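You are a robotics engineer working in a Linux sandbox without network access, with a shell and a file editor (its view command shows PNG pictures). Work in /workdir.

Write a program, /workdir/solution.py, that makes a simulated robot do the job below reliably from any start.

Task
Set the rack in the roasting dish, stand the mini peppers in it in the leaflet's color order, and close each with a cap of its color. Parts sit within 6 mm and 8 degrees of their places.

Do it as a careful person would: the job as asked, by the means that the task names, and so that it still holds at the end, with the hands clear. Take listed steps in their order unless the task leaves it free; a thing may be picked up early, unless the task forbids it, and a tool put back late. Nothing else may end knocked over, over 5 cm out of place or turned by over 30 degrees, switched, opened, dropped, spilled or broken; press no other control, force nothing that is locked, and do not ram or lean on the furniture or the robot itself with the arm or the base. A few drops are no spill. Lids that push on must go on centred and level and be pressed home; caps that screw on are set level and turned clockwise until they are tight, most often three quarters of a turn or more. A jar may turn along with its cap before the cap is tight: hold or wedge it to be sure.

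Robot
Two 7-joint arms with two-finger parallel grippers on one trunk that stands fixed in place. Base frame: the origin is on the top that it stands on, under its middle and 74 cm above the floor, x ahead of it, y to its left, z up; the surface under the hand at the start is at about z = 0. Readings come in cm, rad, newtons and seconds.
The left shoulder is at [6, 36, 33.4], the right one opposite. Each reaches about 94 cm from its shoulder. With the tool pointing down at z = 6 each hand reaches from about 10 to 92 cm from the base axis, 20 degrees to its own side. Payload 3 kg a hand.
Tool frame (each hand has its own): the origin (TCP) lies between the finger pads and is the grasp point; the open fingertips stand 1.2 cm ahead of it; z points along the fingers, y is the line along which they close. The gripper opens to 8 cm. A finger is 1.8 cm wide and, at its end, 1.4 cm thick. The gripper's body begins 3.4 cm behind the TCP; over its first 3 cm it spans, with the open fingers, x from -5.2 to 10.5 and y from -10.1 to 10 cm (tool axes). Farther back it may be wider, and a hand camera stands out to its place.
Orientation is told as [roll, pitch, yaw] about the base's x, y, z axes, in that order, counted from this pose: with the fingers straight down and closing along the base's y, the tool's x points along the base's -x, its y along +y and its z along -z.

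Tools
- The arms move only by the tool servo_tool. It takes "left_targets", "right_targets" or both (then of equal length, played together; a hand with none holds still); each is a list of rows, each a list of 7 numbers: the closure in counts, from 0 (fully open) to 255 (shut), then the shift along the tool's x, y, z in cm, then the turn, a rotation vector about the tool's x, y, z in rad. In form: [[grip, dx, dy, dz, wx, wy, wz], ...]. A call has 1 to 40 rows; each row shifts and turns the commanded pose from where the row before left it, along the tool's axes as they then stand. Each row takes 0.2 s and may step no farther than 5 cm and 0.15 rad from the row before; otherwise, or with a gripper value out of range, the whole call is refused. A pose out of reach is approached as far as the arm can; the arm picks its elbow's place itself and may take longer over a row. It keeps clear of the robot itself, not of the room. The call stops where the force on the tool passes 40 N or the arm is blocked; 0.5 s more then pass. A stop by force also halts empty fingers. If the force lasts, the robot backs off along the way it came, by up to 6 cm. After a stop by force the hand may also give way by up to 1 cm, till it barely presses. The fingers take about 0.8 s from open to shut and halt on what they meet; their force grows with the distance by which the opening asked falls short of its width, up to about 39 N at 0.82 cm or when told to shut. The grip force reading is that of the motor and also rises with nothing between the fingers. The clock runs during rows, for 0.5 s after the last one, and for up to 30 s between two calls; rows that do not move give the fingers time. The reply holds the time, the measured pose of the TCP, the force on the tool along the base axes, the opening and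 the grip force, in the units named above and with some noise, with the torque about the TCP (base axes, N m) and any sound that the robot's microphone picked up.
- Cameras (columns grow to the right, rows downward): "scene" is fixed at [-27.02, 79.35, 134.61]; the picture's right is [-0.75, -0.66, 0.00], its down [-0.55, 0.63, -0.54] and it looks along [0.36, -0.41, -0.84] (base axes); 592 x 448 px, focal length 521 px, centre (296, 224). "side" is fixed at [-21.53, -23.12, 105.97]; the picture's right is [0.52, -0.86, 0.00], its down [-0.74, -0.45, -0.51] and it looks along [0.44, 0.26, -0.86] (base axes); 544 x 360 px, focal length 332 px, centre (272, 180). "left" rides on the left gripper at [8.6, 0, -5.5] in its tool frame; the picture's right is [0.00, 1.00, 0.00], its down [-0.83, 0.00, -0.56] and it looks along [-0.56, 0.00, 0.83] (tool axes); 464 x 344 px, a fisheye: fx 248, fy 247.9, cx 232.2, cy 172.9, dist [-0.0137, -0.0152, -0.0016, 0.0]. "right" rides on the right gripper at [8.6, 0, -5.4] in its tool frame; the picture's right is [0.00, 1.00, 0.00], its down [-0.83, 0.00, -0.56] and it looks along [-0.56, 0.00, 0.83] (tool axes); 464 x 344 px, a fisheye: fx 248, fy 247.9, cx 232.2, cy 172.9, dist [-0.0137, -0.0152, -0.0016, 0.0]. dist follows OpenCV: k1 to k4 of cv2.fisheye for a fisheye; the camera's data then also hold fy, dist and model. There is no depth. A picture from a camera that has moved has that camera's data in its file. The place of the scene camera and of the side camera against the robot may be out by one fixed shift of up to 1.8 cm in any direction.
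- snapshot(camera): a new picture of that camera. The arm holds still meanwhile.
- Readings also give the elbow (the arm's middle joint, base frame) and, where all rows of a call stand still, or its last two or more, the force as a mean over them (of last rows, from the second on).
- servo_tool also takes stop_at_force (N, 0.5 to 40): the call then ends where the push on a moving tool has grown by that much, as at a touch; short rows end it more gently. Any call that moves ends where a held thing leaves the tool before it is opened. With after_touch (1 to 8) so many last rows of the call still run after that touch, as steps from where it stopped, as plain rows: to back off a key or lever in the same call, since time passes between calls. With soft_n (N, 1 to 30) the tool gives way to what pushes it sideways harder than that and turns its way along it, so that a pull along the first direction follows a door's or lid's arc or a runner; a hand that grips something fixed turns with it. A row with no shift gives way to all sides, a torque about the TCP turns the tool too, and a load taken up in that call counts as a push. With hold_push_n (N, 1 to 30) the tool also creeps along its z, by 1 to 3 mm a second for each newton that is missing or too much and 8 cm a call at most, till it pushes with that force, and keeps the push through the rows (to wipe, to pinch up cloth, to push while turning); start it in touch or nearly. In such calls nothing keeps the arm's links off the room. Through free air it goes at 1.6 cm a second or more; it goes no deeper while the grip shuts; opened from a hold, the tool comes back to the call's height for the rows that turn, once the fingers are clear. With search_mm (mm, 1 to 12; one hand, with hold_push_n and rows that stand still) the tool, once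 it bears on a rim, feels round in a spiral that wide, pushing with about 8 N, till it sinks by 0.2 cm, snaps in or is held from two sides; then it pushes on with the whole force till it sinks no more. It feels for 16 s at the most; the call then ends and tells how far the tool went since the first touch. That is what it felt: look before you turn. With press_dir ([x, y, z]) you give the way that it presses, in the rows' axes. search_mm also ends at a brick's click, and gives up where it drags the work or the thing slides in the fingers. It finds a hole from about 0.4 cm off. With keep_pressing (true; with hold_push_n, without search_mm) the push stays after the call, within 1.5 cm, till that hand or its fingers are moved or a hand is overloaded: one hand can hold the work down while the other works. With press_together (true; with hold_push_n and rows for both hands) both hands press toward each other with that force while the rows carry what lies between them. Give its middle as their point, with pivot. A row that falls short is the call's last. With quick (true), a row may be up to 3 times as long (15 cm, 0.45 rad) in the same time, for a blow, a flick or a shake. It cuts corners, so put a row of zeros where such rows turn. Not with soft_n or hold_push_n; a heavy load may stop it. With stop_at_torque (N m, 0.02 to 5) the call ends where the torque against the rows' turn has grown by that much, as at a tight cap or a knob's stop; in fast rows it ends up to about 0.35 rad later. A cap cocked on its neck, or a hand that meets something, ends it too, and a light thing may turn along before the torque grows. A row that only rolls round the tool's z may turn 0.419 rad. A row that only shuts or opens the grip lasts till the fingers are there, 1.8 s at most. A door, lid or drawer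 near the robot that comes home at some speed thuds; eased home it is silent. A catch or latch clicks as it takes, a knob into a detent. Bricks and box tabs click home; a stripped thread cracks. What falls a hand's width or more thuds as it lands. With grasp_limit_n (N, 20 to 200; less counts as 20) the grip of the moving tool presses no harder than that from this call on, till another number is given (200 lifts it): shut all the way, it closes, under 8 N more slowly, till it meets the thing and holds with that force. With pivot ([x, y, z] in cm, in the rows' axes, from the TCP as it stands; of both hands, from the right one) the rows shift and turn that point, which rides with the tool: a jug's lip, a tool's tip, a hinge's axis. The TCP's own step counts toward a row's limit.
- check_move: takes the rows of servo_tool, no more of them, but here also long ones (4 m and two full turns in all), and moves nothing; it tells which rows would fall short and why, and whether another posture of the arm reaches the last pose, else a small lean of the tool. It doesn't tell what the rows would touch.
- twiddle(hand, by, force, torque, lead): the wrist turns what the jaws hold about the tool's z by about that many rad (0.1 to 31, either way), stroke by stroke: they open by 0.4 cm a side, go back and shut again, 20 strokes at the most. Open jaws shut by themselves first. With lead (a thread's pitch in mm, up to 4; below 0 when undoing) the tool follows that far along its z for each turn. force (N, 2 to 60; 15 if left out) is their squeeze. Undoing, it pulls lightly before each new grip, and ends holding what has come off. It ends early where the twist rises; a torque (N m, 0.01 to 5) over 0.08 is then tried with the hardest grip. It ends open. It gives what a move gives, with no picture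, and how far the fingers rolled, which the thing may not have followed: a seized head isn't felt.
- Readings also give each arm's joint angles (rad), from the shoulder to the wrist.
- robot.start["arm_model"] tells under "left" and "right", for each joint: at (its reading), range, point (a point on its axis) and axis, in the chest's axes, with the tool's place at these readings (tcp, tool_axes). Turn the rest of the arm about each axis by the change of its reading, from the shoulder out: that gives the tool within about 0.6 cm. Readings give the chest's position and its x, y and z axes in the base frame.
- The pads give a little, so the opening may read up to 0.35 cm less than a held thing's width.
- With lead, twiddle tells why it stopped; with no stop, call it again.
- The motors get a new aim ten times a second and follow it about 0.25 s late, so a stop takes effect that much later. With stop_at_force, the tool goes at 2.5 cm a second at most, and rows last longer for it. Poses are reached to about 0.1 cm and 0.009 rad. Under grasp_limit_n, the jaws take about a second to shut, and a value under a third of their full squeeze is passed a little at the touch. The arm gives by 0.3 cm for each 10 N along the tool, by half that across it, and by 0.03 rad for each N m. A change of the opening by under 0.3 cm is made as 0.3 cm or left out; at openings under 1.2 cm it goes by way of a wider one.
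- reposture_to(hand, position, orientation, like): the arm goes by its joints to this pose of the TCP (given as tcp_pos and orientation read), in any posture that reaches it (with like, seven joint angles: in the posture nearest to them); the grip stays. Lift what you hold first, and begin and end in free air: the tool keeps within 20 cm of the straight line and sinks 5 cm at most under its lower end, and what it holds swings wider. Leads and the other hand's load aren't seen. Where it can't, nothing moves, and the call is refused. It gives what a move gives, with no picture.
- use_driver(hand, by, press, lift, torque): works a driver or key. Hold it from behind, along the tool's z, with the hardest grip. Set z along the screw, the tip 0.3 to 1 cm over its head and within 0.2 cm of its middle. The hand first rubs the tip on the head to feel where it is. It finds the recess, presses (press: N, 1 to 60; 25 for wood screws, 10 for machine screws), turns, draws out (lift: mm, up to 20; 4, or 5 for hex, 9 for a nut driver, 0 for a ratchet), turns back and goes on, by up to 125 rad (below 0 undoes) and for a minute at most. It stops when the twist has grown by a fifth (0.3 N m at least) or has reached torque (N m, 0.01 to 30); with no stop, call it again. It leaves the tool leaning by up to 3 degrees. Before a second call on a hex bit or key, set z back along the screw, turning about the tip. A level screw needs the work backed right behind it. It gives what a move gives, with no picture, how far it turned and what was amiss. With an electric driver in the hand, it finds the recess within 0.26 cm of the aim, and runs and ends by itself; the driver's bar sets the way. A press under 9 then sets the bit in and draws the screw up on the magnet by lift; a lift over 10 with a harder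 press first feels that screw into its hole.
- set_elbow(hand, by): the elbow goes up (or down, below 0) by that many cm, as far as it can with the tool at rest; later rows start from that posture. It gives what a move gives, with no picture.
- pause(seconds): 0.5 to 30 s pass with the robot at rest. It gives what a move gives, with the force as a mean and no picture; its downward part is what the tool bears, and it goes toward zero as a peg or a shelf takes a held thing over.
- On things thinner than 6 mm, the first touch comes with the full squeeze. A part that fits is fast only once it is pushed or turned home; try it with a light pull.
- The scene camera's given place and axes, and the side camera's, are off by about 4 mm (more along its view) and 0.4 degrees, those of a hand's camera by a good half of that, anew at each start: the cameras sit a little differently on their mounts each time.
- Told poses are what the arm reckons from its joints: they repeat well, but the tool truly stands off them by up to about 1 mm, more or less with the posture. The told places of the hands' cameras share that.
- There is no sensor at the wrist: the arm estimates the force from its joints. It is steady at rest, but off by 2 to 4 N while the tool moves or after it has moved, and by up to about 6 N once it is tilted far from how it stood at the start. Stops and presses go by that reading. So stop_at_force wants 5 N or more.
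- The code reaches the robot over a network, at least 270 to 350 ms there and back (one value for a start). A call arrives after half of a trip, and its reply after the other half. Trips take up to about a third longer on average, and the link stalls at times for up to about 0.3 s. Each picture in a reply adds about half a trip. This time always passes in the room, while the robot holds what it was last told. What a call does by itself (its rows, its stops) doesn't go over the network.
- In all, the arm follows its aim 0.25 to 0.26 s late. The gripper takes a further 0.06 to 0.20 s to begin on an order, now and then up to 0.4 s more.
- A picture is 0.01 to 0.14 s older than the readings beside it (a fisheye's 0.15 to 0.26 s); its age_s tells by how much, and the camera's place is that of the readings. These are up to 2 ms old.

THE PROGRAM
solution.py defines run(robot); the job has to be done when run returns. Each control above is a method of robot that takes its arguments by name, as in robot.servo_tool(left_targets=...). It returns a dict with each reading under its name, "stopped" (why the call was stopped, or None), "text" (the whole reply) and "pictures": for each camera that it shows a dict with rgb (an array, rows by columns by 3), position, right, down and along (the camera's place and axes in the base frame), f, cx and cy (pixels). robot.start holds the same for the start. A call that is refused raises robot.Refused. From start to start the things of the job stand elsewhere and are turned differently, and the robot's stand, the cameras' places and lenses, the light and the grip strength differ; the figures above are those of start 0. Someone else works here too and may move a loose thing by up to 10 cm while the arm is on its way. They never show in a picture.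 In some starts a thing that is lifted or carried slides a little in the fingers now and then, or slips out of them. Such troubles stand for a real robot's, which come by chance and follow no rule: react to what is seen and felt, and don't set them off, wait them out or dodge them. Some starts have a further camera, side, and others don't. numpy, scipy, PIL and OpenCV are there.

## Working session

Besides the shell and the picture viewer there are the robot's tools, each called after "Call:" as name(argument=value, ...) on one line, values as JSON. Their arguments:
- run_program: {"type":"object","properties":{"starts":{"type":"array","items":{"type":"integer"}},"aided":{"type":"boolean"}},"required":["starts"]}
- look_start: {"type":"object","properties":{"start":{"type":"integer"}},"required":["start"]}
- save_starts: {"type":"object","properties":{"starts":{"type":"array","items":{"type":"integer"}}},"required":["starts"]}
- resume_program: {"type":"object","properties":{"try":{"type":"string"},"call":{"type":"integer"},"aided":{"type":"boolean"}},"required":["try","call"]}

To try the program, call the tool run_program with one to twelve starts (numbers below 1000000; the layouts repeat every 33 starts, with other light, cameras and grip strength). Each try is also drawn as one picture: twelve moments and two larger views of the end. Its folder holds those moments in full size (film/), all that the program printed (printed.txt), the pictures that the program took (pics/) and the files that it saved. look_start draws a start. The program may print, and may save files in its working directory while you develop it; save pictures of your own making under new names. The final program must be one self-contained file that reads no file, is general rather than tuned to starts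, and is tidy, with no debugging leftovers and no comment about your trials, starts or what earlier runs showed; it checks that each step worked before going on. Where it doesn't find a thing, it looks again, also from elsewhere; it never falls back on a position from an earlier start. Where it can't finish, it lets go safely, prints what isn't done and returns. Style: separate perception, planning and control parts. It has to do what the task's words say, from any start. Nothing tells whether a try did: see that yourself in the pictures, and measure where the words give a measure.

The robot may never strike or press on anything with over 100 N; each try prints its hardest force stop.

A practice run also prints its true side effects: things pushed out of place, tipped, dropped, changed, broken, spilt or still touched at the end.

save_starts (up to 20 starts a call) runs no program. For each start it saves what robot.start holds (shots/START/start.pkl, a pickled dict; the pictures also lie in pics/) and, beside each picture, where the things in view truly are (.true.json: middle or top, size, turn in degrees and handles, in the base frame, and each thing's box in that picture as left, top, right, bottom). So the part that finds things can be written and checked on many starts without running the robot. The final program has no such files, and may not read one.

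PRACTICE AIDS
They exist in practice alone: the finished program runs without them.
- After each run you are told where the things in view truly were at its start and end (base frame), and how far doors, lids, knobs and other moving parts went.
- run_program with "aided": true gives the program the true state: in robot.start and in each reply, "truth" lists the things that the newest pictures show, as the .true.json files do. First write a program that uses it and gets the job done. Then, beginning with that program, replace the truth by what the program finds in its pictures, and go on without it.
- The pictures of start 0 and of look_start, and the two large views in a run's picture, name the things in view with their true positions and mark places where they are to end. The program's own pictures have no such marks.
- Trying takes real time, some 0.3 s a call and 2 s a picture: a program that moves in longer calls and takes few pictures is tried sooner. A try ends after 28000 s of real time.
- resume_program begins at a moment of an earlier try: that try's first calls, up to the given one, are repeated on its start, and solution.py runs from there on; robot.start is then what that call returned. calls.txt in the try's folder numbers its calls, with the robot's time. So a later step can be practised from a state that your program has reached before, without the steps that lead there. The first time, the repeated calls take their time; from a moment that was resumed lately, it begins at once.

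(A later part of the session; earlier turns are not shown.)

Call:
run_program(starts=[232,233,234,235,236,237,238,239,240,241,242], aided=true)

```text
start 232: the program ran to its end; ended at 695 s after 322 calls; force stops 0; side effects: none; picture: runs/031_start232/film.png
truly, at the start (base frame, cm): cream roasting dish middle [32.4, 17.1, 1.7], turned -93.0 degrees; steel pepper rack middle [27.6, 57.0, 2.5], turned -86.0 degrees; red mini pepper middle [15.7, -24.7, 2.8], turned 54.0 degrees; red pepper cap middle [51.9, 54.6, 2.9], turned -90.0 degrees; yellow mini pepper middle [34.4, -8.4, 3.8], turned 14.0 degrees; yellow pepper cap middle [43.9, 43.0, 2.9], turned 8.0 degrees; green mini pepper middle [35.7, -35.5, 3.8], turned 37.0 degrees; green pepper cap middle [44.0, 70.2, 2.9], turned -10.0 degrees; orange mini pepper middle [25.2, -9.1, 3.8], turned 112.0 degrees; orange pepper cap middle [54.4, 61.3, 2.9], turned 10.0 degrees; orange mini pepper middle [33.7, -18.3, 3.8], turned 9.0 degrees; orange pepper cap middle [55.3, 47.4, 2.9], turned 20.0 degrees; green mini pepper middle [15.9, -16.2, 2.8], turned -25.0 degrees; green pepper cap middle [43.3, 51.9, 2.9], turned 18.0 degrees; yellow mini pepper middle [25.2, -41.0, 2.8], turned 36.0 degrees; yellow pepper cap middle [53.7, 76.2, 2.3], turned 42.0 degrees
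truly, at the end (base frame, cm): cream roasting dish middle [32.4, 17.1, 1.7], turned -93.0 degrees; steel pepper rack middle [32.3, 17.1, 2.9], turned -94.0 degrees; red mini pepper middle [37.5, 29.0, 3.2], turned 7.0 degrees; red pepper cap middle [27.3, 5.5, 7.3], turned -158.0 degrees; yellow mini pepper middle [28.0, 13.4, 3.2], turned 52.0 degrees; yellow pepper cap middle [27.9, 13.5, 7.3], turned -89.0 degrees; green mini pepper middle [28.1, 21.6, 3.2], turned 5.0 degrees; green pepper cap middle [36.2, 13.0, 7.3], turned -60.0 degrees; orange mini pepper middle [28.9, 29.4, 3.2], turned 71.0 degrees; orange pepper cap middle [28.8, 29.4, 7.3], turned -76.0 degrees; orange mini pepper middle [35.8, 4.9, 3.2], turned 44.0 degrees; orange pepper cap middle [35.9, 5.0, 7.3], turned -78.0 degrees; green mini pepper middle [36.3, 13.0, 3.2], turned -118.0 degrees; green pepper cap middle [28.2, 21.5, 7.3], turned -138.0 degrees; yellow mini pepper middle [37.0, 20.6, 3.2], turned 65.0 degrees; yellow pepper cap middle [37.1, 20.8, 7.3], turned 97.0 degrees
#95 Trying again: the fingers closed to 0.0 cm on the yellow pepper.
#322 The job is done.
cpu 81 pics 73 t 694.8 MB 318

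start 233: the program ran to its end; ended at 735 s after 346 calls; force stops 0; side effects: none; picture: runs/031_start233/film.png
truly, at the start (base frame, cm): cream roasting dish middle [31.3, 24.8, 1.7], turned -89.0 degrees; steel pepper rack middle [28.4, 65.9, 2.5], turned -90.0 degrees; red mini pepper middle [15.9, -18.1, 2.8], turned -175.0 degrees; red pepper cap middle [53.8, 59.4, 2.9], turned -87.0 degrees; yellow mini pepper middle [34.4, -1.9, 3.8], turned -97.0 degrees; yellow pepper cap middle [46.3, 51.3, 2.9], turned -47.0 degrees; green mini pepper middle [31.7, -32.2, 3.8], turned -70.0 degrees; green pepper cap middle [48.9, 75.8, 2.9], turned -85.0 degrees; orange mini pepper middle [24.4, -16.3, 3.8], turned 10.0 degrees; orange pepper cap middle [56.9, 70.0, 2.9], turned -90.0 degrees; orange mini pepper middle [34.0, -13.8, 3.8], turned 9.0 degrees; orange pepper cap middle [54.2, 51.7, 2.9], turned 73.0 degrees; green mini pepper middle [23.1, -5.0, 3.8], turned 20.0 degrees; green pepper cap middle [45.9, 59.1, 2.9], turned 113.0 degrees; yellow mini pepper middle [22.6, -40.8, 2.3], turned 175.0 degrees; yellow pepper cap middle [58.7, 78.1, 2.3], turned 62.0 degrees
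truly, at the end (base frame, cm): cream roasting dish middle [31.3, 24.8, 1.7], turned -89.0 degrees; steel pepper rack middle [31.1, 24.7, 2.9], turned -89.0 degrees; red mini pepper middle [26.9, 12.8, 3.2], turned 133.0 degrees; red pepper cap middle [27.1, 12.7, 7.3], turned -167.0 degrees; yellow mini pepper middle [27.0, 20.8, 3.2], turned -48.0 degrees; yellow pepper cap middle [27.0, 20.7, 7.3], turned -133.0 degrees; green mini pepper middle [27.0, 28.8, 3.2], turned -119.0 degrees; green pepper cap middle [27.1, 28.7, 7.3], turned -15.0 degrees; orange mini pepper middle [35.6, 12.7, 3.2], turned 58.0 degrees; orange pepper cap middle [26.5, 36.6, 7.3], turned 146.0 degrees; orange mini pepper middle [26.5, 36.5, 3.2], turned -33.0 degrees; orange pepper cap middle [35.6, 12.8, 7.3], turned 79.0 degrees; green mini pepper middle [35.7, 20.7, 3.2], turned -15.0 degrees; green pepper cap middle [35.7, 20.7, 7.3], turned 29.0 degrees; yellow mini pepper middle [35.4, 28.9, 3.2], turned -105.0 degrees; yellow pepper cap middle [35.3, 28.7, 7.3], turned -79.0 degrees
#346 The job is done.
cpu 94 pics 75 t 734.7 MB 318

start 234: the program ran to its end; ended at 709 s after 339 calls; force stops 0; side effects: none; picture: runs/031_start234/film.png
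truly, at the start (base frame, cm): cream roasting dish middle [30.3, 18.4, 1.7], turned -83.0 degrees; steel pepper rack middle [28.5, 63.0, 2.5], turned -92.0 degrees; red mini pepper middle [24.7, -22.2, 3.8], turned -7.0 degrees; red pepper cap middle [54.0, 54.9, 2.9], turned -86.0 degrees; yellow mini pepper middle [28.8, -10.1, 3.8], turned 171.0 degrees; yellow pepper cap middle [46.6, 46.7, 2.9], turned -46.0 degrees; green mini pepper middle [44.2, -38.7, 2.3], turned 66.0 degrees; green pepper cap middle [44.8, 73.3, 2.9], turned -128.0 degrees; orange mini pepper middle [17.0, -24.9, 2.8], turned -12.0 degrees; orange pepper cap middle [53.5, 62.6, 2.9], turned 34.0 degrees; orange mini pepper middle [33.6, -19.7, 3.8], turned 10.0 degrees; orange pepper cap middle [54.5, 47.2, 2.9], turned 74.0 degrees; green mini pepper middle [16.4, -11.4, 2.8], turned -80.0 degrees; green pepper cap middle [46.1, 54.4, 2.9], turned 114.0 degrees; yellow mini pepper middle [20.8, -37.1, 3.8], turned -79.0 degrees; yellow pepper cap middle [52.8, 76.7, 2.3], turned 114.0 degrees
truly, at the end (base frame, cm): cream roasting dish middle [30.3, 18.4, 1.7], turned -83.0 degrees; steel pepper rack middle [30.4, 18.5, 2.9], turned -83.0 degrees; red mini pepper middle [33.2, 30.8, 3.2], turned -21.0 degrees; red pepper cap middle [27.4, 6.1, 7.3], turned 127.0 degrees; yellow mini pepper middle [26.6, 13.8, 3.2], turned 157.0 degrees; yellow pepper cap middle [34.1, 22.9, 7.3], turned -115.0 degrees; green mini pepper middle [35.0, 15.2, 3.2], turned 130.0 degrees; green pepper cap middle [25.5, 22.0, 7.3], turned 117.0 degrees; orange mini pepper middle [35.9, 7.1, 3.2], turned -54.0 degrees; orange pepper cap middle [24.5, 29.9, 7.3], turned -27.0 degrees; orange mini pepper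 middle [24.6, 30.0, 3.2], turned -13.0 degrees; orange pepper cap middle [36.0, 7.1, 7.3], turned -54.0 degrees; green mini pepper middle [25.4, 22.0, 3.2], turned -163.0 degrees; green pepper cap middle [35.0, 15.1, 7.3], turned 15.0 degrees; yellow mini pepper middle [34.0, 23.0, 3.2], turned 174.0 degrees; yellow pepper cap middle [26.4, 13.9, 7.3], turned 149.0 degrees
#339 The job is done.
cpu 79 pics 74 t 708.8 MB 316

start 235: the program ran to its end; ended at 815 s after 389 calls; force stops 0; side effects: none; picture: runs/031_start235/film.png
truly, at the start (base frame, cm): cream roasting dish middle [32.9, 24.8, 1.7], turned -88.0 degrees; steel pepper rack middle [28.0, 65.3, 2.5], turned -90.0 degrees; red mini pepper middle [21.1, -4.4, 3.8], turned -24.0 degrees; red pepper cap middle [53.7, 60.2, 2.9], turned 129.0 degrees; yellow mini pepper middle [32.7, 1.6, 3.1], turned 157.0 degrees; yellow pepper cap middle [44.0, 51.9, 2.9], turned -50.0 degrees; green mini pepper middle [29.1, -41.2, 2.3], turned 15.0 degrees; green pepper cap middle [43.1, 75.1, 2.9], turned -153.0 degrees; orange mini pepper middle [22.3, -22.6, 3.8], turned -177.0 degrees; orange pepper cap middle [52.9, 69.1, 2.9], turned 154.0 degrees; orange mini pepper middle [33.3, -13.5, 3.8], turned 10.0 degrees; orange pepper cap middle [53.4, 49.6, 2.9], turned -85.0 degrees; green mini pepper middle [14.9, -16.3, 2.8], turned -166.0 degrees; green pepper cap middle [44.0, 59.6, 2.9], turned 110.0 degrees; yellow mini pepper middle [20.0, -40.3, 2.3], turned 179.0 degrees; yellow pepper cap middle [57.6, 79.4, 2.3], turned -166.0 degrees
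truly, at the end (base frame, cm): cream roasting dish middle [32.9, 24.8, 1.7], turned -88.0 degrees; steel pepper rack middle [32.8, 24.8, 2.9], turned -88.0 degrees; red mini pepper middle [36.9, 37.1, 3.2], turned 19.0 degrees; red pepper cap middle [36.9, 37.2, 7.3], turned 7.0 degrees; yellow mini pepper middle [28.7, 20.4, 3.2], turned 174.0 degrees; yellow pepper cap middle [36.9, 29.2, 7.3], turned -79.0 degrees; green mini pepper middle [37.3, 21.0, 3.2], turned 18.0 degrees; green pepper cap middle [37.3, 21.1, 7.3], turned 143.0 degrees; orange mini pepper middle [28.2, 36.7, 3.2], turned 173.0 degrees; orange pepper cap middle [37.6, 13.0, 7.3], turned 96.0 degrees; orange mini pepper middle [37.5, 13.1, 3.2], turned 6.0 degrees; orange pepper cap middle [28.1, 36.7, 7.3], turned -153.0 degrees; green mini pepper middle [28.4, 28.9, 3.2], turned 142.0 degrees; green pepper cap middle [28.5, 28.9, 7.3], turned 1.0 degrees; yellow mini pepper middle [37.0, 29.1, 3.2], turned 152.0 degrees; yellow pepper cap middle [28.7, 20.6, 7.3], turned -140.0 degrees
#389 The job is done.
cpu 112 pics 84 t 814.6 MB 319

start 236: the program ran to its end; ended at 707 s after 337 calls; force stops 0; side effects: none; picture: runs/031_start236/film.png
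truly, at the start (base frame, cm): cream roasting dish middle [26.9, 23.0, 1.7], turned -92.0 degrees; steel pepper rack middle [22.0, 65.8, 2.5], turned -80.0 degrees; red mini pepper middle [11.7, -17.8, 2.8], turned 164.0 degrees; red pepper cap middle [47.7, 59.6, 2.9], turned -89.0 degrees; yellow mini pepper middle [28.0, -4.6, 3.8], turned -64.0 degrees; yellow pepper cap middle [39.3, 48.3, 2.9], turned -4.0 degrees; green mini pepper middle [31.4, -30.0, 3.8], turned 83.0 degrees; green pepper cap middle [38.6, 79.3, 2.9], turned 74.0 degrees; orange mini pepper middle [19.7, -11.6, 3.8], turned 7.0 degrees; orange pepper cap middle [47.6, 67.4, 2.9], turned 31.0 degrees; orange mini pepper middle [28.2, -12.6, 3.8], turned 11.0 degrees; orange pepper cap middle [49.7, 51.9, 2.9], turned 136.0 degrees; green mini pepper middle [10.9, -3.9, 2.8], turned -27.0 degrees; green pepper cap middle [39.8, 59.5, 2.9], turned 111.0 degrees; yellow mini pepper middle [18.2, -32.2, 3.8], turned -39.0 degrees; yellow pepper cap middle [50.2, 78.7, 2.9], turned 125.0 degrees
truly, at the end (base frame, cm): cream roasting dish middle [26.9, 23.0, 1.7], turned -92.0 degrees; steel pepper rack middle [26.7, 23.0, 2.9], turned -92.0 degrees; red mini pepper middle [31.2, 35.0, 3.2], turned 135.0 degrees; red pepper cap middle [21.9, 11.3, 7.3], turned 176.0 degrees; yellow mini pepper middle [22.4, 19.3, 3.2], turned -54.0 degrees; yellow pepper cap middle [22.4, 19.3, 7.3], turned -109.0 degrees; green mini pepper middle [22.8, 27.4, 3.2], turned 26.0 degrees; green pepper cap middle [31.0, 19.0, 7.3], turned -62.0 degrees; orange mini pepper middle [30.6, 11.0, 3.2], turned -29.0 degrees; orange pepper cap middle [23.0, 35.2, 7.3], turned -27.0 degrees; orange mini pepper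 middle [23.1, 35.2, 3.2], turned 20.0 degrees; orange pepper cap middle [30.8, 11.0, 7.3], turned 75.0 degrees; green mini pepper middle [30.9, 18.9, 3.2], turned 0.0 degrees; green pepper cap middle [22.7, 27.4, 7.3], turned 14.0 degrees; yellow mini pepper middle [31.3, 26.9, 3.2], turned -39.0 degrees; yellow pepper cap middle [31.3, 27.0, 7.3], turned 51.0 degrees
#337 The job is done.
cpu 88 pics 72 t 707.2 MB 314

start 237: the program ran to its end; ended at 778 s after 369 calls; force stops 0; side effects: none; picture: runs/031_start237/film.png
truly, at the start (base frame, cm): cream roasting dish middle [31.6, 18.9, 1.7], turned -90.0 degrees; steel pepper rack middle [27.2, 58.8, 2.5], turned -90.0 degrees; red mini pepper middle [15.9, -16.0, 2.8], turned -167.0 degrees; red pepper cap middle [52.6, 56.1, 2.9], turned -87.0 degrees; yellow mini pepper middle [44.1, -17.2, 2.3], turned -93.0 degrees; yellow pepper cap middle [45.1, 47.9, 2.9], turned -47.0 degrees; green mini pepper middle [28.3, -45.7, 2.3], turned -17.0 degrees; green pepper cap middle [42.9, 77.0, 2.4], turned -162.0 degrees; orange mini pepper middle [25.2, -20.6, 3.8], turned -164.0 degrees; orange pepper cap middle [52.2, 63.8, 2.9], turned 33.0 degrees; orange mini pepper middle [44.8, -36.6, 2.3], turned -94.0 degrees; orange pepper cap middle [53.0, 48.3, 2.9], turned 73.0 degrees; green mini pepper middle [15.9, -24.1, 2.8], turned 7.0 degrees; green pepper cap middle [44.7, 55.7, 2.9], turned 113.0 degrees; yellow mini pepper middle [21.1, -38.1, 3.8], turned 46.0 degrees; yellow pepper cap middle [55.2, 75.9, 2.9], turned 76.0 degrees
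truly, at the end (base frame, cm): cream roasting dish middle [31.6, 18.9, 1.7], turned -90.0 degrees; steel pepper rack middle [31.6, 18.8, 2.9], turned -90.0 degrees; red mini pepper middle [35.6, 30.9, 3.2], turned 159.0 degrees; red pepper cap middle [27.4, 6.9, 7.3], turned 169.0 degrees; yellow mini pepper middle [27.4, 15.0, 3.2], turned -106.0 degrees; yellow pepper cap middle [27.3, 14.9, 7.3], turned -95.0 degrees; green mini pepper middle [35.9, 14.9, 3.2], turned 165.0 degrees; green pepper cap middle [35.8, 14.9, 7.3], turned -178.0 degrees; orange mini pepper middle [27.4, 30.9, 3.2], turned 166.0 degrees; orange pepper cap middle [36.0, 6.8, 7.3], turned -71.0 degrees; orange mini pepper middle [36.1, 6.7, 3.2], turned 7.0 degrees; orange pepper cap middle [27.3, 30.8, 7.3], turned 10.0 degrees; green mini pepper middle [27.2, 22.8, 3.2], turned -75.0 degrees; green pepper cap middle [27.2, 22.9, 7.3], turned 48.0 degrees; yellow mini pepper middle [35.7, 22.8, 3.2], turned -68.0 degrees; yellow pepper cap middle [35.9, 22.8, 7.3], turned 38.0 degrees
#95 Trying again: the yellow pepper slipped out of the fingers.
#369 The job is done.
cpu 91 pics 80 t 777.4 MB 325

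start 238: the program ran to its end; ended at 1174 s after 513 calls; force stops 0; side effects: none; picture: runs/031_start238/film.png
truly, at the start (base frame, cm): cream roasting dish middle [31.6, 22.9, 1.7], turned -92.0 degrees; steel pepper rack middle [27.4, 66.5, 2.5], turned -86.0 degrees; red mini pepper middle [23.9, -13.4, 3.8], turned -57.0 degrees; red pepper cap middle [52.0, 59.6, 2.9], turned -90.0 degrees; yellow mini pepper middle [38.1, -4.6, 3.8], turned 91.0 degrees; yellow pepper cap middle [47.6, 52.2, 2.9], turned 166.0 degrees; green mini pepper middle [45.5, -30.6, 2.3], turned -82.0 degrees; green pepper cap middle [44.0, 75.1, 2.9], turned -10.0 degrees; orange mini pepper middle [14.8, -22.1, 2.3], turned -79.0 degrees; orange pepper cap middle [55.6, 66.4, 2.9], turned -99.0 degrees; orange mini pepper middle [34.7, -15.0, 3.8], turned 10.0 degrees; orange pepper cap middle [57.9, 50.9, 2.1], turned 38.0 degrees; green mini pepper middle [18.9, -4.8, 2.8], turned -17.0 degrees; green pepper cap middle [44.0, 59.6, 2.9], turned 110.0 degrees; yellow mini pepper middle [31.2, -32.6, 3.8], turned 19.0 degrees; yellow pepper cap middle [57.6, 81.2, 2.1], turned -117.0 degrees
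truly, at the end (base frame, cm): cream roasting dish middle [31.6, 22.9, 1.7], turned -92.0 degrees; steel pepper rack middle [31.5, 22.8, 2.9], turned -92.0 degrees; red mini pepper middle [26.8, 10.8, 3.2], turned -48.0 degrees; red pepper cap middle [26.9, 10.9, 7.3], turned -49.0 degrees; yellow mini pepper middle [27.2, 19.0, 3.2], turned 163.0 degrees; yellow pepper cap middle [36.0, 26.7, 7.3], turned -159.0 degrees; green mini pepper middle [35.6, 18.7, 3.2], turned 43.0 degrees; green pepper cap middle [35.6, 18.8, 7.3], turned -66.0 degrees; orange mini pepper middle [35.3, 10.8, 3.2], turned -117.0 degrees; orange pepper cap middle [34.1, 56.0, 1.9], turned -151.0 degrees; orange mini pepper middle [28.1, 70.0, 2.8], turned 160.0 degrees; orange pepper cap middle [35.2, 10.9, 7.3], turned 131.0 degrees; green mini pepper middle [44.0, 68.0, 3.8], turned 77.0 degrees; green pepper cap middle [50.0, 52.0, 2.9], turned 147.0 degrees; yellow mini pepper middle [35.9, 26.6, 3.2], turned -123.0 degrees; yellow pepper cap middle [28.0, -10.0, 2.9], turned -68.0 degrees
#357 Trying again: the orange pepper is not where it was.
#462 Trying again: the yellow pepper is not where it was.
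#492 Trying again: the red pepper is not where it was.
#512 Trying again: the yellow pepper can't be taken as it lies.
#513 Not in place: the rack, orange pepper 1, green pepper 2, yellow pepper 3, red pepper 4, red pepper 5, yellow pepper 6, green pepper 7, orange pepper 8, orange cap 1, green cap 2, yellow cap 3, red cap 4, red cap 5, yellow cap 6, green cap 7, orange cap 8.
cpu 298 pics 121 t 1173.6 MB 354

start 239: the program ran to its end; ended at 837 s after 394 calls; force stops 0; side effects: none; picture: runs/031_start239/film.png
truly, at the start (base frame, cm): cream roasting dish middle [32.4, 17.9, 1.7], turned -87.0 degrees; steel pepper rack middle [27.3, 62.3, 2.5], turned -88.0 degrees; red mini pepper middle [15.0, -16.5, 2.8], turned 53.0 degrees; red pepper cap middle [52.0, 54.6, 2.9], turned -90.0 degrees; yellow mini pepper middle [33.1, -8.3, 3.8], turned -36.0 degrees; yellow pepper cap middle [44.0, 46.9, 2.9], turned -50.0 degrees; green mini pepper middle [37.4, -36.5, 3.8], turned 72.0 degrees; green pepper cap middle [42.4, 71.9, 2.9], turned -24.0 degrees; orange mini pepper middle [24.6, -23.5, 3.8], turned -173.0 degrees; orange pepper cap middle [54.1, 62.1, 2.9], turned 156.0 degrees; orange mini pepper middle [33.5, -18.1, 3.8], turned 11.0 degrees; orange pepper cap middle [54.6, 44.1, 2.9], turned -100.0 degrees; green mini pepper middle [21.7, -8.0, 3.8], turned -15.0 degrees; green pepper cap middle [44.0, 54.6, 2.9], turned 110.0 degrees; yellow mini pepper middle [22.6, -37.8, 3.8], turned -63.0 degrees; yellow pepper cap middle [51.2, 73.0, 2.9], turned 27.0 degrees
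truly, at the end (base frame, cm): cream roasting dish middle [32.4, 17.9, 1.7], turned -87.0 degrees; steel pepper rack middle [32.4, 17.6, 2.9], turned -87.0 degrees; red mini pepper middle [36.1, 30.0, 3.2], turned 50.0 degrees; red pepper cap middle [36.3, 30.1, 7.3], turned 109.0 degrees; yellow mini pepper middle [36.5, 21.9, 3.2], turned -15.0 degrees; yellow pepper cap middle [28.4, 13.0, 7.3], turned -41.0 degrees; green mini pepper middle [36.8, 14.1, 3.2], turned 82.0 degrees; green pepper cap middle [27.6, 21.4, 7.3], turned 9.0 degrees; orange mini pepper middle [27.3, 29.3, 3.2], turned 105.0 degrees; orange pepper cap middle [37.6, 5.9, 7.3], turned 29.0 degrees; orange mini pepper middle [37.5, 5.9, 3.2], turned -2.0 degrees; orange pepper cap middle [27.4, 29.4, 7.3], turned 108.0 degrees; green mini pepper middle [27.6, 21.2, 3.2], turned 25.0 degrees; green pepper cap middle [36.9, 14.1, 7.3], turned 64.0 degrees; yellow mini pepper middle [28.3, 13.1, 3.2], turned -32.0 degrees; yellow pepper cap middle [36.5, 22.1, 7.3], turned -9.0 degrees
#181 Trying again: the fingers closed to 0.0 cm on the orange pepper.
#259 Trying again: the green cap need not go there after all.
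#346 Trying again: the yellow cap need not go there after all.
#394 The job is done.
cpu 102 pics 92 t 837.3 MB 325

start 240: the program ran to its end; ended at 708 s after 321 calls; force stops 0; side effects: none; picture: runs/031_start240/film.png
truly, at the start (base frame, cm): cream roasting dish middle [32.5, 18.3, 1.7], turned -87.0 degrees; steel pepper rack middle [27.9, 57.6, 2.5], turned -93.0 degrees; red mini pepper middle [24.7, -18.5, 3.8], turned -90.0 degrees; red pepper cap middle [57.8, 54.0, 2.1], turned -12.0 degrees; yellow mini pepper middle [35.8, -6.9, 3.8], turned -98.0 degrees; yellow pepper cap middle [42.7, 45.5, 2.9], turned -63.0 degrees; green mini pepper middle [25.7, -26.3, 3.8], turned 84.0 degrees; green pepper cap middle [46.5, 73.1, 2.9], turned -160.0 degrees; orange mini pepper middle [16.0, -17.8, 2.8], turned -97.0 degrees; orange pepper cap middle [52.0, 62.4, 2.9], turned 30.0 degrees; orange mini pepper middle [40.2, -19.3, 2.8], turned 81.0 degrees; orange pepper cap middle [54.8, 44.7, 2.9], turned -121.0 degrees; green mini pepper middle [20.2, -7.8, 3.8], turned 165.0 degrees; green pepper cap middle [46.3, 53.8, 2.9], turned -71.0 degrees; yellow mini pepper middle [32.0, -36.6, 3.8], turned 77.0 degrees; yellow pepper cap middle [55.4, 76.1, 2.3], turned -78.0 degrees
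truly, at the end (base frame, cm): cream roasting dish middle [32.5, 18.3, 1.7], turned -87.0 degrees; steel pepper rack middle [32.2, 18.2, 2.9], turned -88.0 degrees; red mini pepper middle [28.5, 6.1, 3.2], turned -89.0 degrees; red pepper cap middle [28.6, 6.2, 7.3], turned 179.0 degrees; yellow mini pepper middle [27.9, 14.1, 3.2], turned -73.0 degrees; yellow pepper cap middle [27.9, 14.2, 7.3], turned -83.0 degrees; green mini pepper middle [28.0, 22.2, 3.2], turned -29.0 degrees; green pepper cap middle [27.9, 22.2, 7.3], turned 98.0 degrees; orange mini pepper middle [27.6, 30.1, 3.2], turned -143.0 degrees; orange pepper cap middle [27.7, 30.2, 7.3], turned -85.0 degrees; orange mini pepper middle [37.2, 6.5, 3.2], turned 126.0 degrees; orange pepper cap middle [37.2, 6.6, 7.3], turned 175.0 degrees; green mini pepper middle [36.8, 14.5, 3.2], turned 91.0 degrees; green pepper cap middle [36.8, 14.7, 7.3], turned -118.0 degrees; yellow mini pepper middle [36.5, 22.3, 3.2], turned 74.0 degrees; yellow pepper cap middle [36.4, 22.4, 7.3], turned 23.0 degrees
#321 The job is done.
cpu 85 pics 70 t 707.2 MB 306

start 241: the program ran to its end; ended at 747 s after 364 calls; force stops 0; side effects: none; picture: runs/031_start241/film.png
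truly, at the start (base frame, cm): cream roasting dish middle [30.3, 19.2, 1.7], turned -86.0 degrees; steel pepper rack middle [27.7, 63.3, 2.5], turned -93.0 degrees; red mini pepper middle [15.1, -26.7, 2.8], turned -178.0 degrees; red pepper cap middle [52.0, 54.6, 2.9], turned -90.0 degrees; yellow mini pepper middle [38.5, -9.0, 3.8], turned -15.0 degrees; yellow pepper cap middle [44.0, 46.9, 2.9], turned -50.0 degrees; green mini pepper middle [38.4, -41.2, 2.8], turned -120.0 degrees; green pepper cap middle [48.1, 76.1, 2.3], turned -23.0 degrees; orange mini pepper middle [24.7, -22.6, 3.8], turned 14.0 degrees; orange pepper cap middle [55.5, 61.9, 2.9], turned 164.0 degrees; orange mini pepper middle [33.7, -18.6, 3.8], turned 8.0 degrees; orange pepper cap middle [55.3, 43.5, 2.9], turned 166.0 degrees; green mini pepper middle [14.9, -11.7, 2.8], turned 1.0 degrees; green pepper cap middle [44.0, 54.6, 2.9], turned 110.0 degrees; yellow mini pepper middle [22.6, -36.5, 3.8], turned 13.0 degrees; yellow pepper cap middle [57.6, 70.2, 2.3], turned -165.0 degrees
truly, at the end (base frame, cm): cream roasting dish middle [30.3, 19.2, 1.7], turned -86.0 degrees; steel pepper rack middle [30.4, 19.1, 2.9], turned -86.0 degrees; red mini pepper middle [33.8, 31.7, 3.2], turned -173.0 degrees; red pepper cap middle [26.6, 6.9, 7.3], turned 67.0 degrees; yellow mini pepper middle [34.4, 23.3, 3.2], turned 100.0 degrees; yellow pepper cap middle [26.1, 14.9, 7.3], turned -88.0 degrees; green mini pepper middle [35.0, 15.5, 3.2], turned -131.0 degrees; green pepper cap middle [35.0, 15.5, 7.3], turned -92.0 degrees; orange mini pepper middle [25.2, 30.5, 3.2], turned -68.0 degrees; orange pepper cap middle [25.2, 30.7, 7.3], turned 48.0 degrees; orange mini pepper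 middle [35.4, 7.5, 3.2], turned -14.0 degrees; orange pepper cap middle [35.3, 7.5, 7.3], turned 104.0 degrees; green mini pepper middle [25.7, 22.9, 3.2], turned -57.0 degrees; green pepper cap middle [25.7, 22.9, 7.3], turned 28.0 degrees; yellow mini pepper middle [26.2, 14.8, 3.2], turned -36.0 degrees; yellow pepper cap middle [34.3, 23.4, 7.3], turned 56.0 degrees
#51 Trying again: the fingers closed to 0.0 cm on the steel rack.
#364 The job is done.
cpu 88 pics 86 t 746.4 MB 329

start 242: the program ran to its end; ended at 759 s after 363 calls; force stops 0; side effects: none; picture: runs/031_start242/film.png
truly, at the start (base frame, cm): cream roasting dish middle [31.9, 19.1, 1.7], turned -95.0 degrees; steel pepper rack middle [27.5, 60.1, 2.5], turned -88.0 degrees; red mini pepper middle [23.7, -16.3, 3.8], turned -12.0 degrees; red pepper cap middle [52.9, 54.7, 2.9], turned -163.0 degrees; yellow mini pepper middle [35.2, -7.3, 3.8], turned -117.0 degrees; yellow pepper cap middle [44.0, 46.9, 2.9], turned -50.0 degrees; green mini pepper middle [45.1, -38.4, 2.3], turned 94.0 degrees; green pepper cap middle [46.8, 70.7, 2.9], turned -50.0 degrees; orange mini pepper middle [24.7, -26.5, 3.8], turned -15.0 degrees; orange pepper cap middle [54.6, 65.0, 2.9], turned 11.0 degrees; orange mini pepper middle [33.3, -18.5, 3.8], turned 10.0 degrees; orange pepper cap middle [52.0, 45.1, 2.9], turned 162.0 degrees; green mini pepper middle [20.1, -7.7, 3.8], turned 109.0 degrees; green pepper cap middle [44.0, 54.6, 2.9], turned 110.0 degrees; yellow mini pepper middle [20.0, -41.7, 2.8], turned -148.0 degrees; yellow pepper cap middle [57.8, 76.1, 2.1], turned 77.0 degrees
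truly, at the end (base frame, cm): cream roasting dish middle [31.9, 19.1, 1.7], turned -95.0 degrees; steel pepper rack middle [32.0, 19.2, 2.9], turned -95.0 degrees; red mini pepper middle [26.6, 7.5, 3.2], turned 26.0 degrees; red pepper cap middle [26.5, 7.5, 7.3], turned 0.0 degrees; yellow mini pepper middle [36.5, 22.7, 3.2], turned -96.0 degrees; yellow pepper cap middle [36.5, 22.7, 7.3], turned -83.0 degrees; green mini pepper middle [28.1, 23.5, 3.2], turned -113.0 degrees; green pepper cap middle [28.0, 23.3, 7.3], turned -45.0 degrees; orange mini pepper middle [28.7, 31.3, 3.2], turned -61.0 degrees; orange pepper cap middle [35.1, 6.7, 7.3], turned -165.0 degrees; orange mini pepper middle [35.2, 6.7, 3.2], turned -50.0 degrees; orange pepper cap middle [28.7, 31.3, 7.3], turned 73.0 degrees; green mini pepper middle [35.9, 14.8, 3.2], turned 129.0 degrees; green pepper cap middle [36.0, 14.8, 7.3], turned 45.0 degrees; yellow mini pepper middle [27.2, 15.2, 3.2], turned -149.0 degrees; yellow pepper cap middle [27.4, 15.3, 7.3], turned 110.0 degrees
#177 Trying again: the fingers closed to 0.0 cm on the orange pepper.
#363 The job is done.
cpu 86 pics 81 t 758.6 MB 310
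```

```bash
cd /workdir; grep -n "rack\[" runs/031_start238/trace.txt | sed -E 's/LOAD.*//' | awk '{k=$0; sub(/.*dish\[/,"",k); if (k!=p) print; p=k}' | cut -c1-200 | tail -42; grep -n "clear_up" runs/031_start238/trace.txt | cut -c1-220
```

```text
463:#355 t744 c91 take_in -> pic79 9P 8C dish[31.65, 23.63, -91.72] rack[31.02, 22.34, 1.72, -91.78]
465:#357 t747 c91 take_in -> pic80 9P 8C dish[31.6, 22.91, -91.8] rack[31.04, 22.44, 1.72, -91.87]
470:#360 t781 c138 take_in -> pic81 9P 8C dish[31.62, 22.81, -91.72] rack[31.08, 22.33, 1.72, -91.85]
478:#366 t795 c139 take_in -> pic82 9P 7C dish[31.62, 22.81, -91.72] rack[31.08, 22.33, 1.72, -91.85] 
485:#371 t804 c139 take_in -> pic83 9P 8C dish[31.62, 22.81, -91.72] rack[31.08, 22.33, 1.72, -91.85]
489:#374 t839 c189 take_in -> pic84 9P 8C dish[31.59, 22.82, -91.73] rack[31.13, 22.09, 1.72, -92.47]
498:#381 t855 c189 take_in -> pic85 9P 7C dish[31.59, 22.82, -91.73] rack[31.13, 22.09, 1.72, -92.47] 
505:#386 t866 c189 take_in -> pic86 9P 8C dish[31.59, 22.82, -91.73] rack[31.13, 22.09, 1.72, -92.47]
510:#390 t902 c245 clear_up {'rack'}pic87 9P 8C dish[31.59, 22.83, -91.74] rack[31.13, 22.09, 1.72, -92.47]
512:#392 t904 c246 take_in -> pic88 9P 8C dish[31.59, 22.83, -91.74] rack[31.03, 22.39, 1.38, -92.19]
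514:#394 t908 c247 take_in -> pic89 9P 8C dish[31.61, 22.84, -91.66] rack[31.05, 22.22, 1.38, -91.64]
522:#400 t922 c248 take_in -> pic90 9P 7C dish[31.61, 22.84, -91.66] rack[31.05, 22.22, 1.38, -91.64] 
529:#405 t932 c248 take_in -> pic91 9P 8C dish[31.61, 22.84, -91.66] rack[31.05, 22.22, 1.38, -91.64]
535:#410 t941 c250 take_in -> pic92 9P 8C dish[31.59, 22.83, -91.79] rack[31.2, 22.28, 1.38, -91.65]
538:#413 t947 c252 take_in -> pic93 9P 8C dish[31.61, 22.81, -91.75] rack[31.2, 22.28, 1.38, -91.65]
541:#416 t950 c253 take_in -> pic94 9P 8C dish[31.59, 22.81, -91.77] rack[31.15, 22.23, 1.38, -91.56]
551:#424 t968 c253 take_in -> pic95 8P 8C dish[31.59, 22.81, -91.77] rack[31.15, 22.23, 1.38, -91.56] 
558:#429 t978 c254 take_in -> pic96 9P 8C dish[31.59, 22.81, -91.77] rack[31.15, 22.23, 1.38, -91.56]
564:#434 t987 c255 take_in -> pic97 9P 8C dish[31.63, 22.88, -91.77] rack[31.16, 22.1, 1.38, -91.5]
576:#444 t1007 c256 take_in -> pic98 8P 8C dish[31.63, 22.88, -91.77] rack[31.16, 22.1, 1.38, -91.5] 
583:#449 t1016 c256 take_in -> pic99 9P 8C dish[31.63, 22.88, -91.77] rack[31.16, 22.1, 1.38, -91.5]
589:#454 t1030 c260 clear_up {'rack'}pic100 9P 8C dish[31.59, 22.89, -91.69] rack[31.16, 22.1, 1.38, -91.5]
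592:#457 t1036 c261 take_in -> pic101 9P 8C dish[31.59, 22.89, -91.69] rack[31.19, 22.41, 1.27, -92.71]
594:#459 t1040 c261 clear_up {'rack'}pic102 9P 8C dish[31.62, 22.8, -91.69] rack[31.19, 22.41, 1.27, -92.71]
597:#462 t1045 c262 take_in -> pic103 9P 8C dish[31.62, 22.8, -91.69] rack[31.15, 22.44, 1.27, -92.61]
602:#465 t1056 c266 clear_up {'rack'}pic104 9P 8C dish[31.6, 22.85, -91.6] rack[31.15, 22.44, 1.27, -92.61]
605:#468 t1062 c267 take_in -> pic105 9P 8C dish[31.6, 22.85, -91.6] rack[31.2, 22.43, 1.26, -92.7]
607:#470 t1066 c267 clear_up {'rack'}pic106 9P 8C dish[31.61, 22.8, -91.58] rack[31.2, 22.43, 1.26, -92.7]
610:#473 t1071 c268 take_in -> pic107 9P 8C dish[31.61, 22.8, -91.58] rack[31.2, 22.45, 1.27, -92.62]
614:#476 t1082 c272 clear_up {'rack'}pic108 9P 8C dish[31.61, 22.84, -91.58] rack[31.2, 22.45, 1.27, -92.62]
617:#479 t1088 c273 take_in -> pic109 9P 8C dish[31.61, 22.84, -91.58] rack[31.19, 22.4, 1.3, -92.62]
619:#481 t1092 c273 clear_up {'rack'}pic110 9P 8C dish[31.6, 22.79, -91.64] rack[31.19, 22.4, 1.3, -92.62]
622:#484 t1097 c274 take_in -> pic111 9P 8C dish[31.6, 22.79, -91.64] rack[31.16, 22.46, 1.36, -92.48]
626:#487 t1112 c285 take_in -> pic112 9P 8C dish[31.63, 22.85, -91.72] rack[31.34, 22.53, 1.36, -92.31]
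628:#489 t1115 c285 clear_up {'rack'}pic113 9P 8C dish[31.6, 22.83, -91.9] rack[31.34, 22.53, 1.36, -92.31]
631:#492 t1120 c286 take_in -> pic114 9P 8C dish[31.6, 22.83, -91.9] rack[31.18, 22.44, 1.29, -92.57]
636:#495 t1131 c290 clear_up {'rack'}pic115 9P 8C dish[31.61, 22.87, -91.67] rack[31.18, 22.44, 1.29, -92.57]
639:#498 t1137 c291 take_in -> pic116 9P 8C dish[31.61, 22.87, -91.67] rack[31.15, 22.42, 1.28, -92.67]
642:#501 t1144 c292 clear_up {'rack'}pic117 9P 8C dish[31.62, 22.89, -91.65] rack[31.15, 22.42, 1.28, -92.67]
645:#504 t1150 c293 take_in -> pic118 9P 8C dish[31.62, 22.89, -91.65] rack[31.16, 22.43, 1.19, -92.69]
649:#508 t1159 c293 clear_up {'rack'}pic119 9P 8C dish[31.57, 22.89, -91.68] rack[31.16, 22.43, 1.19, -92.69]
653:#512 t1167 c295 take_in -> pic120 9P 8C dish[31.57, 22.89, -91.68] rack[31.18, 22.4, 1.3, -92.64]
459:#349 t733 c88 clear_up {'rack'}pic76 9P 8C dish[31.65, 23.63, -91.72] rack[31.51, 22.71, 0.4, -92.27]
510:#390 t902 c245 clear_up {'rack'}pic87 9P 8C dish[31.59, 22.83, -91.74] rack[31.13, 22.09, 1.72, -92.47]
589:#454 t1030 c260 clear_up {'rack'}pic100 9P 8C dish[31.59, 22.89, -91.69] rack[31.16, 22.1, 1.38, -91.5]
594:#459 t1040 c261 clear_up {'rack'}pic102 9P 8C dish[31.62, 22.8, -91.69] rack[31.19, 22.41, 1.27, -92.71]
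602:#465 t1056 c266 clear_up {'rack'}pic104 9P 8C dish[31.6, 22.85, -91.6] rack[31.15, 22.44, 1.27, -92.61]
607:#470 t1066 c267 clear_up {'rack'}pic106 9P 8C dish[31.61, 22.8, -91.58] rack[31.2, 22.43, 1.26, -92.7]
614:#476 t1082 c272 clear_up {'rack'}pic108 9P 8C dish[31.61, 22.84, -91.58] rack[31.2, 22.45, 1.27, -92.62]
619:#481 t1092 c273 clear_up {'rack'}pic110 9P 8C dish[31.6, 22.79, -91.64] rack[31.19, 22.4, 1.3, -92.62]
628:#489 t1115 c285 clear_up {'rack'}pic113 9P 8C dish[31.6, 22.83, -91.9] rack[31.34, 22.53, 1.36, -92.31]
636:#495 t1131 c290 clear_up {'rack'}pic115 9P 8C dish[31.61, 22.87, -91.67] rack[31.18, 22.44, 1.29, -92.57]
642:#501 t1144 c292 clear_up {'rack'}pic117 9P 8C dish[31.62, 22.89, -91.65] rack[31.15, 22.42, 1.28, -92.67]
649:#508 t1159 c293 clear_up {'rack'}pic119 9P 8C dish[31.57, 22.89, -91.68] rack[31.16, 22.43, 1.19, -92.69]
```

```bash
cd /workdir; awk -F'[# ]' '/^#/{on=($2>=290 && $2<=358)} on' runs/031_start238/trace.txt | grep -v "   servo\|   repos" | cut -c1-210; grep -n "9P" runs/031_start238/trace.txt | head -3 | cut -c1-200; cat dev/ov.py
```

```text
#290 t614 c79 release yellow cap c[36.03, 26.69, 6.88] tilt0 s0.78 v1
#293 t617 c79 take_in -> pic66 8P 8C dish[31.64, 22.83, -91.65] rack[31.51, 22.71, 0.4, -92.27]
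#293 t617 c80 next_move -> red cap hole 4 cost 3.6
#297 t624 c80 take_in -> pic67 8P 8C dish[31.64, 22.83, -91.65] rack[31.51, 22.71, 0.4, -92.27]
#297 t624 c81 take red cap c[51.94, 59.55, 2.15] tilt3 s0.80 v3 | left tcp[51.9, 59.5, 2.7] z[-0.13, -0.0, -0.99] cost0.2 | left tcp[26.9, 10.8, 7.1] z[0.09, 0.15, -0.98] cost2.1
#301 t635 c81 plan_place -> left tcp[26.8, 10.7, 7.1] z[-0.12, -0.12, -0.99] cost2.2
#304 t639 c81 take_in -> pic68 8P 7C dish[31.58, 22.81, -91.64] rack[31.51, 22.71, 0.4, -92.27] LOAD red cap c[26.85, 10.78, 15.48] tilt2 s0.91 v1 intool[-0.36, -0.03, 1.86]
#304 t639 c81 plan_place -> left tcp[26.7, 10.7, 7.2] z[-0.11, -0.09, -0.99] cost0.7
#306 t646 c81 release red cap c[26.97, 10.88, 6.8] tilt0 s0.91 v1
#309 t649 c81 take_in -> pic69 8P 8C dish[31.63, 23.19, -91.65] rack[31.51, 22.71, 0.4, -92.27]
#309 t649 c82 next_move -> green cap hole 1 cost 3.7
#313 t658 c83 take_in -> pic70 9P 8C dish[31.63, 23.19, -91.65] rack[31.51, 22.71, 0.4, -92.27]
#313 t658 c83 take green cap c[44.09, 74.95, 2.21] tilt2 s0.99 v3 | left tcp[44.1, 74.9, 2.8] z[-0.01, 0.03, -1.0] cost0.2 | left tcp[35.7, 18.7, 7.1] z[0.0, 0.0, -1.0] cost2.0
#317 t669 c84 plan_place -> left tcp[35.7, 18.7, 7.0] z[0.0, -0.0, -1.0] cost2.1
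#320 t673 c84 take_in -> pic71 9P 7C dish[31.6, 23.41, -91.56] rack[31.51, 22.71, 0.4, -92.27] LOAD green cap c[35.78, 18.69, 15.48] tilt1 s0.77 v1 intool[-0.08, -0.03, 1.79]
#320 t673 c84 plan_place -> left tcp[35.6, 18.7, 7.1] z[0.03, -0.0, -1.0] cost0.9
#322 t680 c84 release green cap c[35.57, 18.65, 6.82] tilt0 s0.77 v1
#325 t683 c85 take_in -> pic72 9P 8C dish[31.64, 23.41, -91.62] rack[31.51, 22.71, 0.4, -92.27]
#325 t683 c85 next_move -> orange cap hole 0 cost 4.1
#332 t697 c85 take_in -> pic73 9P 8C dish[31.64, 23.41, -91.62] rack[31.51, 22.71, 0.4, -92.27]
#332 t697 c86 take orange cap c[57.74, 50.82, 1.34] tilt6 s0.96 v3 | left tcp[57.8, 50.8, 1.9] z[0.08, -0.0, -1.0] cost0.3 | left tcp[35.4, 10.8, 7.1] z[0.12, 0.13, -0.98] cost2.4
#336 t707 c86 plan_place -> left tcp[35.4, 10.8, 7.1] z[0.03, 0.17, -0.98] cost2.6
#340 t714 c87 take_in -> pic74 9P 7C dish[31.63, 23.52, -91.64] rack[31.51, 22.71, 0.4, -92.27] LOAD orange cap c[35.33, 10.71, 15.54] tilt1 s0.97 v1 intool[-0.43, 0.04, 1.75]
#340 t714 c87 plan_place -> left tcp[35.3, 10.9, 7.1] z[0.01, 0.18, -0.98] cost0.7
#342 t721 c87 release orange cap c[35.23, 10.83, 6.83] tilt0 s0.97 v1
#345 t725 c87 take_in -> pic75 9P 8C dish[31.65, 23.63, -91.7] rack[31.51, 22.71, 0.4, -92.27]
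#345 t725 c88 next_move -> orange pepper hole None cost 10.7
#349 t733 c88 clear_up {'rack'}pic76 9P 8C dish[31.65, 23.63, -91.72] rack[31.51, 22.71, 0.4, -92.27]
#355 t744 c91 take_in -> pic79 9P 8C dish[31.65, 23.63, -91.72] rack[31.02, 22.34, 1.72, -91.78]
#357 t747 c91 take_in -> pic80 9P 8C dish[31.6, 22.91, -91.8] rack[31.04, 22.44, 1.72, -91.87]
#357 t747 c91 PRINT Trying again: the orange pepper is not where it was.
#357 t747 c138 next_move -> orange cap hole None cost 5.0
413:#313 t658 c83 take_in -> pic70 9P 8C dish[31.63, 23.19, -91.65] rack[31.51, 22.71, 0.4, -92.27]
422:#320 t673 c84 take_in -> pic71 9P 7C dish[31.6, 23.41, -91.56] rack[31.51, 22.71, 0.4, -92.27] LOAD green cap c[35.78, 18.69, 15.48] tilt1 s0.77 v1 intool[-0.08, -0.03, 1.79]
429:#325 t683 c85 take_in -> pic72 9P 8C dish[31.64, 23.41, -91.62] rack[31.51, 22.71, 0.4, -92.27]
"""ov.py RUN cols scale idx... : pictures with the believed world drawn in"""
import sys,pickle,numpy as np,cv2
sys.path.insert(0,'/workdir/dev')
import data; from data import S,dots,bright; from mont import mont
SH={'pepper':S.PEPPER,'cap':S.CAP,'rack':S.RACK}
_c={}
def getlog(run):
    if run not in _c: _c[run]=pickle.load(open(f'/workdir/runs/{run}/log.pkl','rb'))
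    return _c[run]
def mkworld(d):
    W=S.World(corner=d['corner'],leaflet=d['leaflet'],order=d['order'],dish=d['dish'],rack=d['rack'],boards=list(d['boards']))
    W.parts=[S.Part(SH[s],c,T,[],sc) for s,c,T,sc,n in d['parts']]
    return W
def worldat(D,i):
    ks=[k for k in D['worlds'] if k<=i]; return D['worlds'][max(ks) if ks else min(D['worlds'])]
def mkview(D,i):
    t,h,r=D['log'][i];st=r['state'];d=worldat(D,i)
    if 'casts' not in D: D['casts']={k:[S.View(q['pictures'][k],k,data.tool_of(q['state'],k),8,np.eye(4)).cast for t2,k2,q in D['log'][:30] if k2==k] for k in S.HANDS}
    v=S.View(r['pictures'][h],h,data.tool_of(st,h),st[h+'_finger_gap'],d['mounts'][h],(),D['casts'][h]);v.bgr=np.dstack(v.maps["rgb"][::-1]).astype(np.uint8);v.tag=t;v.state=st
    return v
COL={'red':(255,0,255),'orange':(0,200,255),'yellow':(255,255,255),'green':(255,255,0)}
def draw(W,v,load=None,sc=2):
    im=cv2.resize(bright(v.bgr),None,fx=sc,fy=sc,interpolation=cv2.INTER_CUBIC)
    if W.dish is not None: dots(im,v.project(S.DISH_EDGES.at(W.dish)[0]),(255,0,0),sc)
    if W.rack is not None: dots(im,v.project(S.RACK_EDGES.at(W.rack)[0]),(0,255,0),sc)
    for p in W.parts+([load] if load else []):
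        if p.shape is S.RACK: dots(im,v.project(S.RACK_EDGES.at(p.pose)[0]),(0,255,0),sc);continue
        if S.dot(S.unit(p.centre-v.eye),v.frame[:3,2])<0.3: continue
        for pts,l in S.pieces(W,p,v.eye): dots(im,v.project(S.contour(v,pts,24)[0]),COL[p.colour],sc,0.8)
        u=v.project(p.centre)*sc;cv2.putText(im,'%s%.2f'%(p.shape.name[0],p.score),(int(u[0])-18,int(u[1])),0,0.42,(255,255,255),1,cv2.LINE_AA)
    return im
def show(run,idx,cols,scale,out='/workdir/view/a.png'):
    D=getlog(run);ims=[]
    for i in idx:
        d=worldat(D,i);W=mkworld(d);l=d['load']
        ims.append(draw(W,mkview(D,i),l and S.Part(SH[l[0]],l[1],l[2],[],l[3])))
    mont(ims,cols,out,scale/2,[f'{i} {D["log"][i][0]} {D["log"][i][1]}' for i in idx])
if __name__=='__main__': show(sys.argv[1],[int(a) for a in sys.argv[4:]],int(sys.argv[2]),float(sys.argv[3]))
```

```bash
cd /workdir/dev; export OMP_NUM_THREADS=1; python3 ov.py 031_start238 3 1.3 69 70 71 75 76 77
```

```text
(no output)
```

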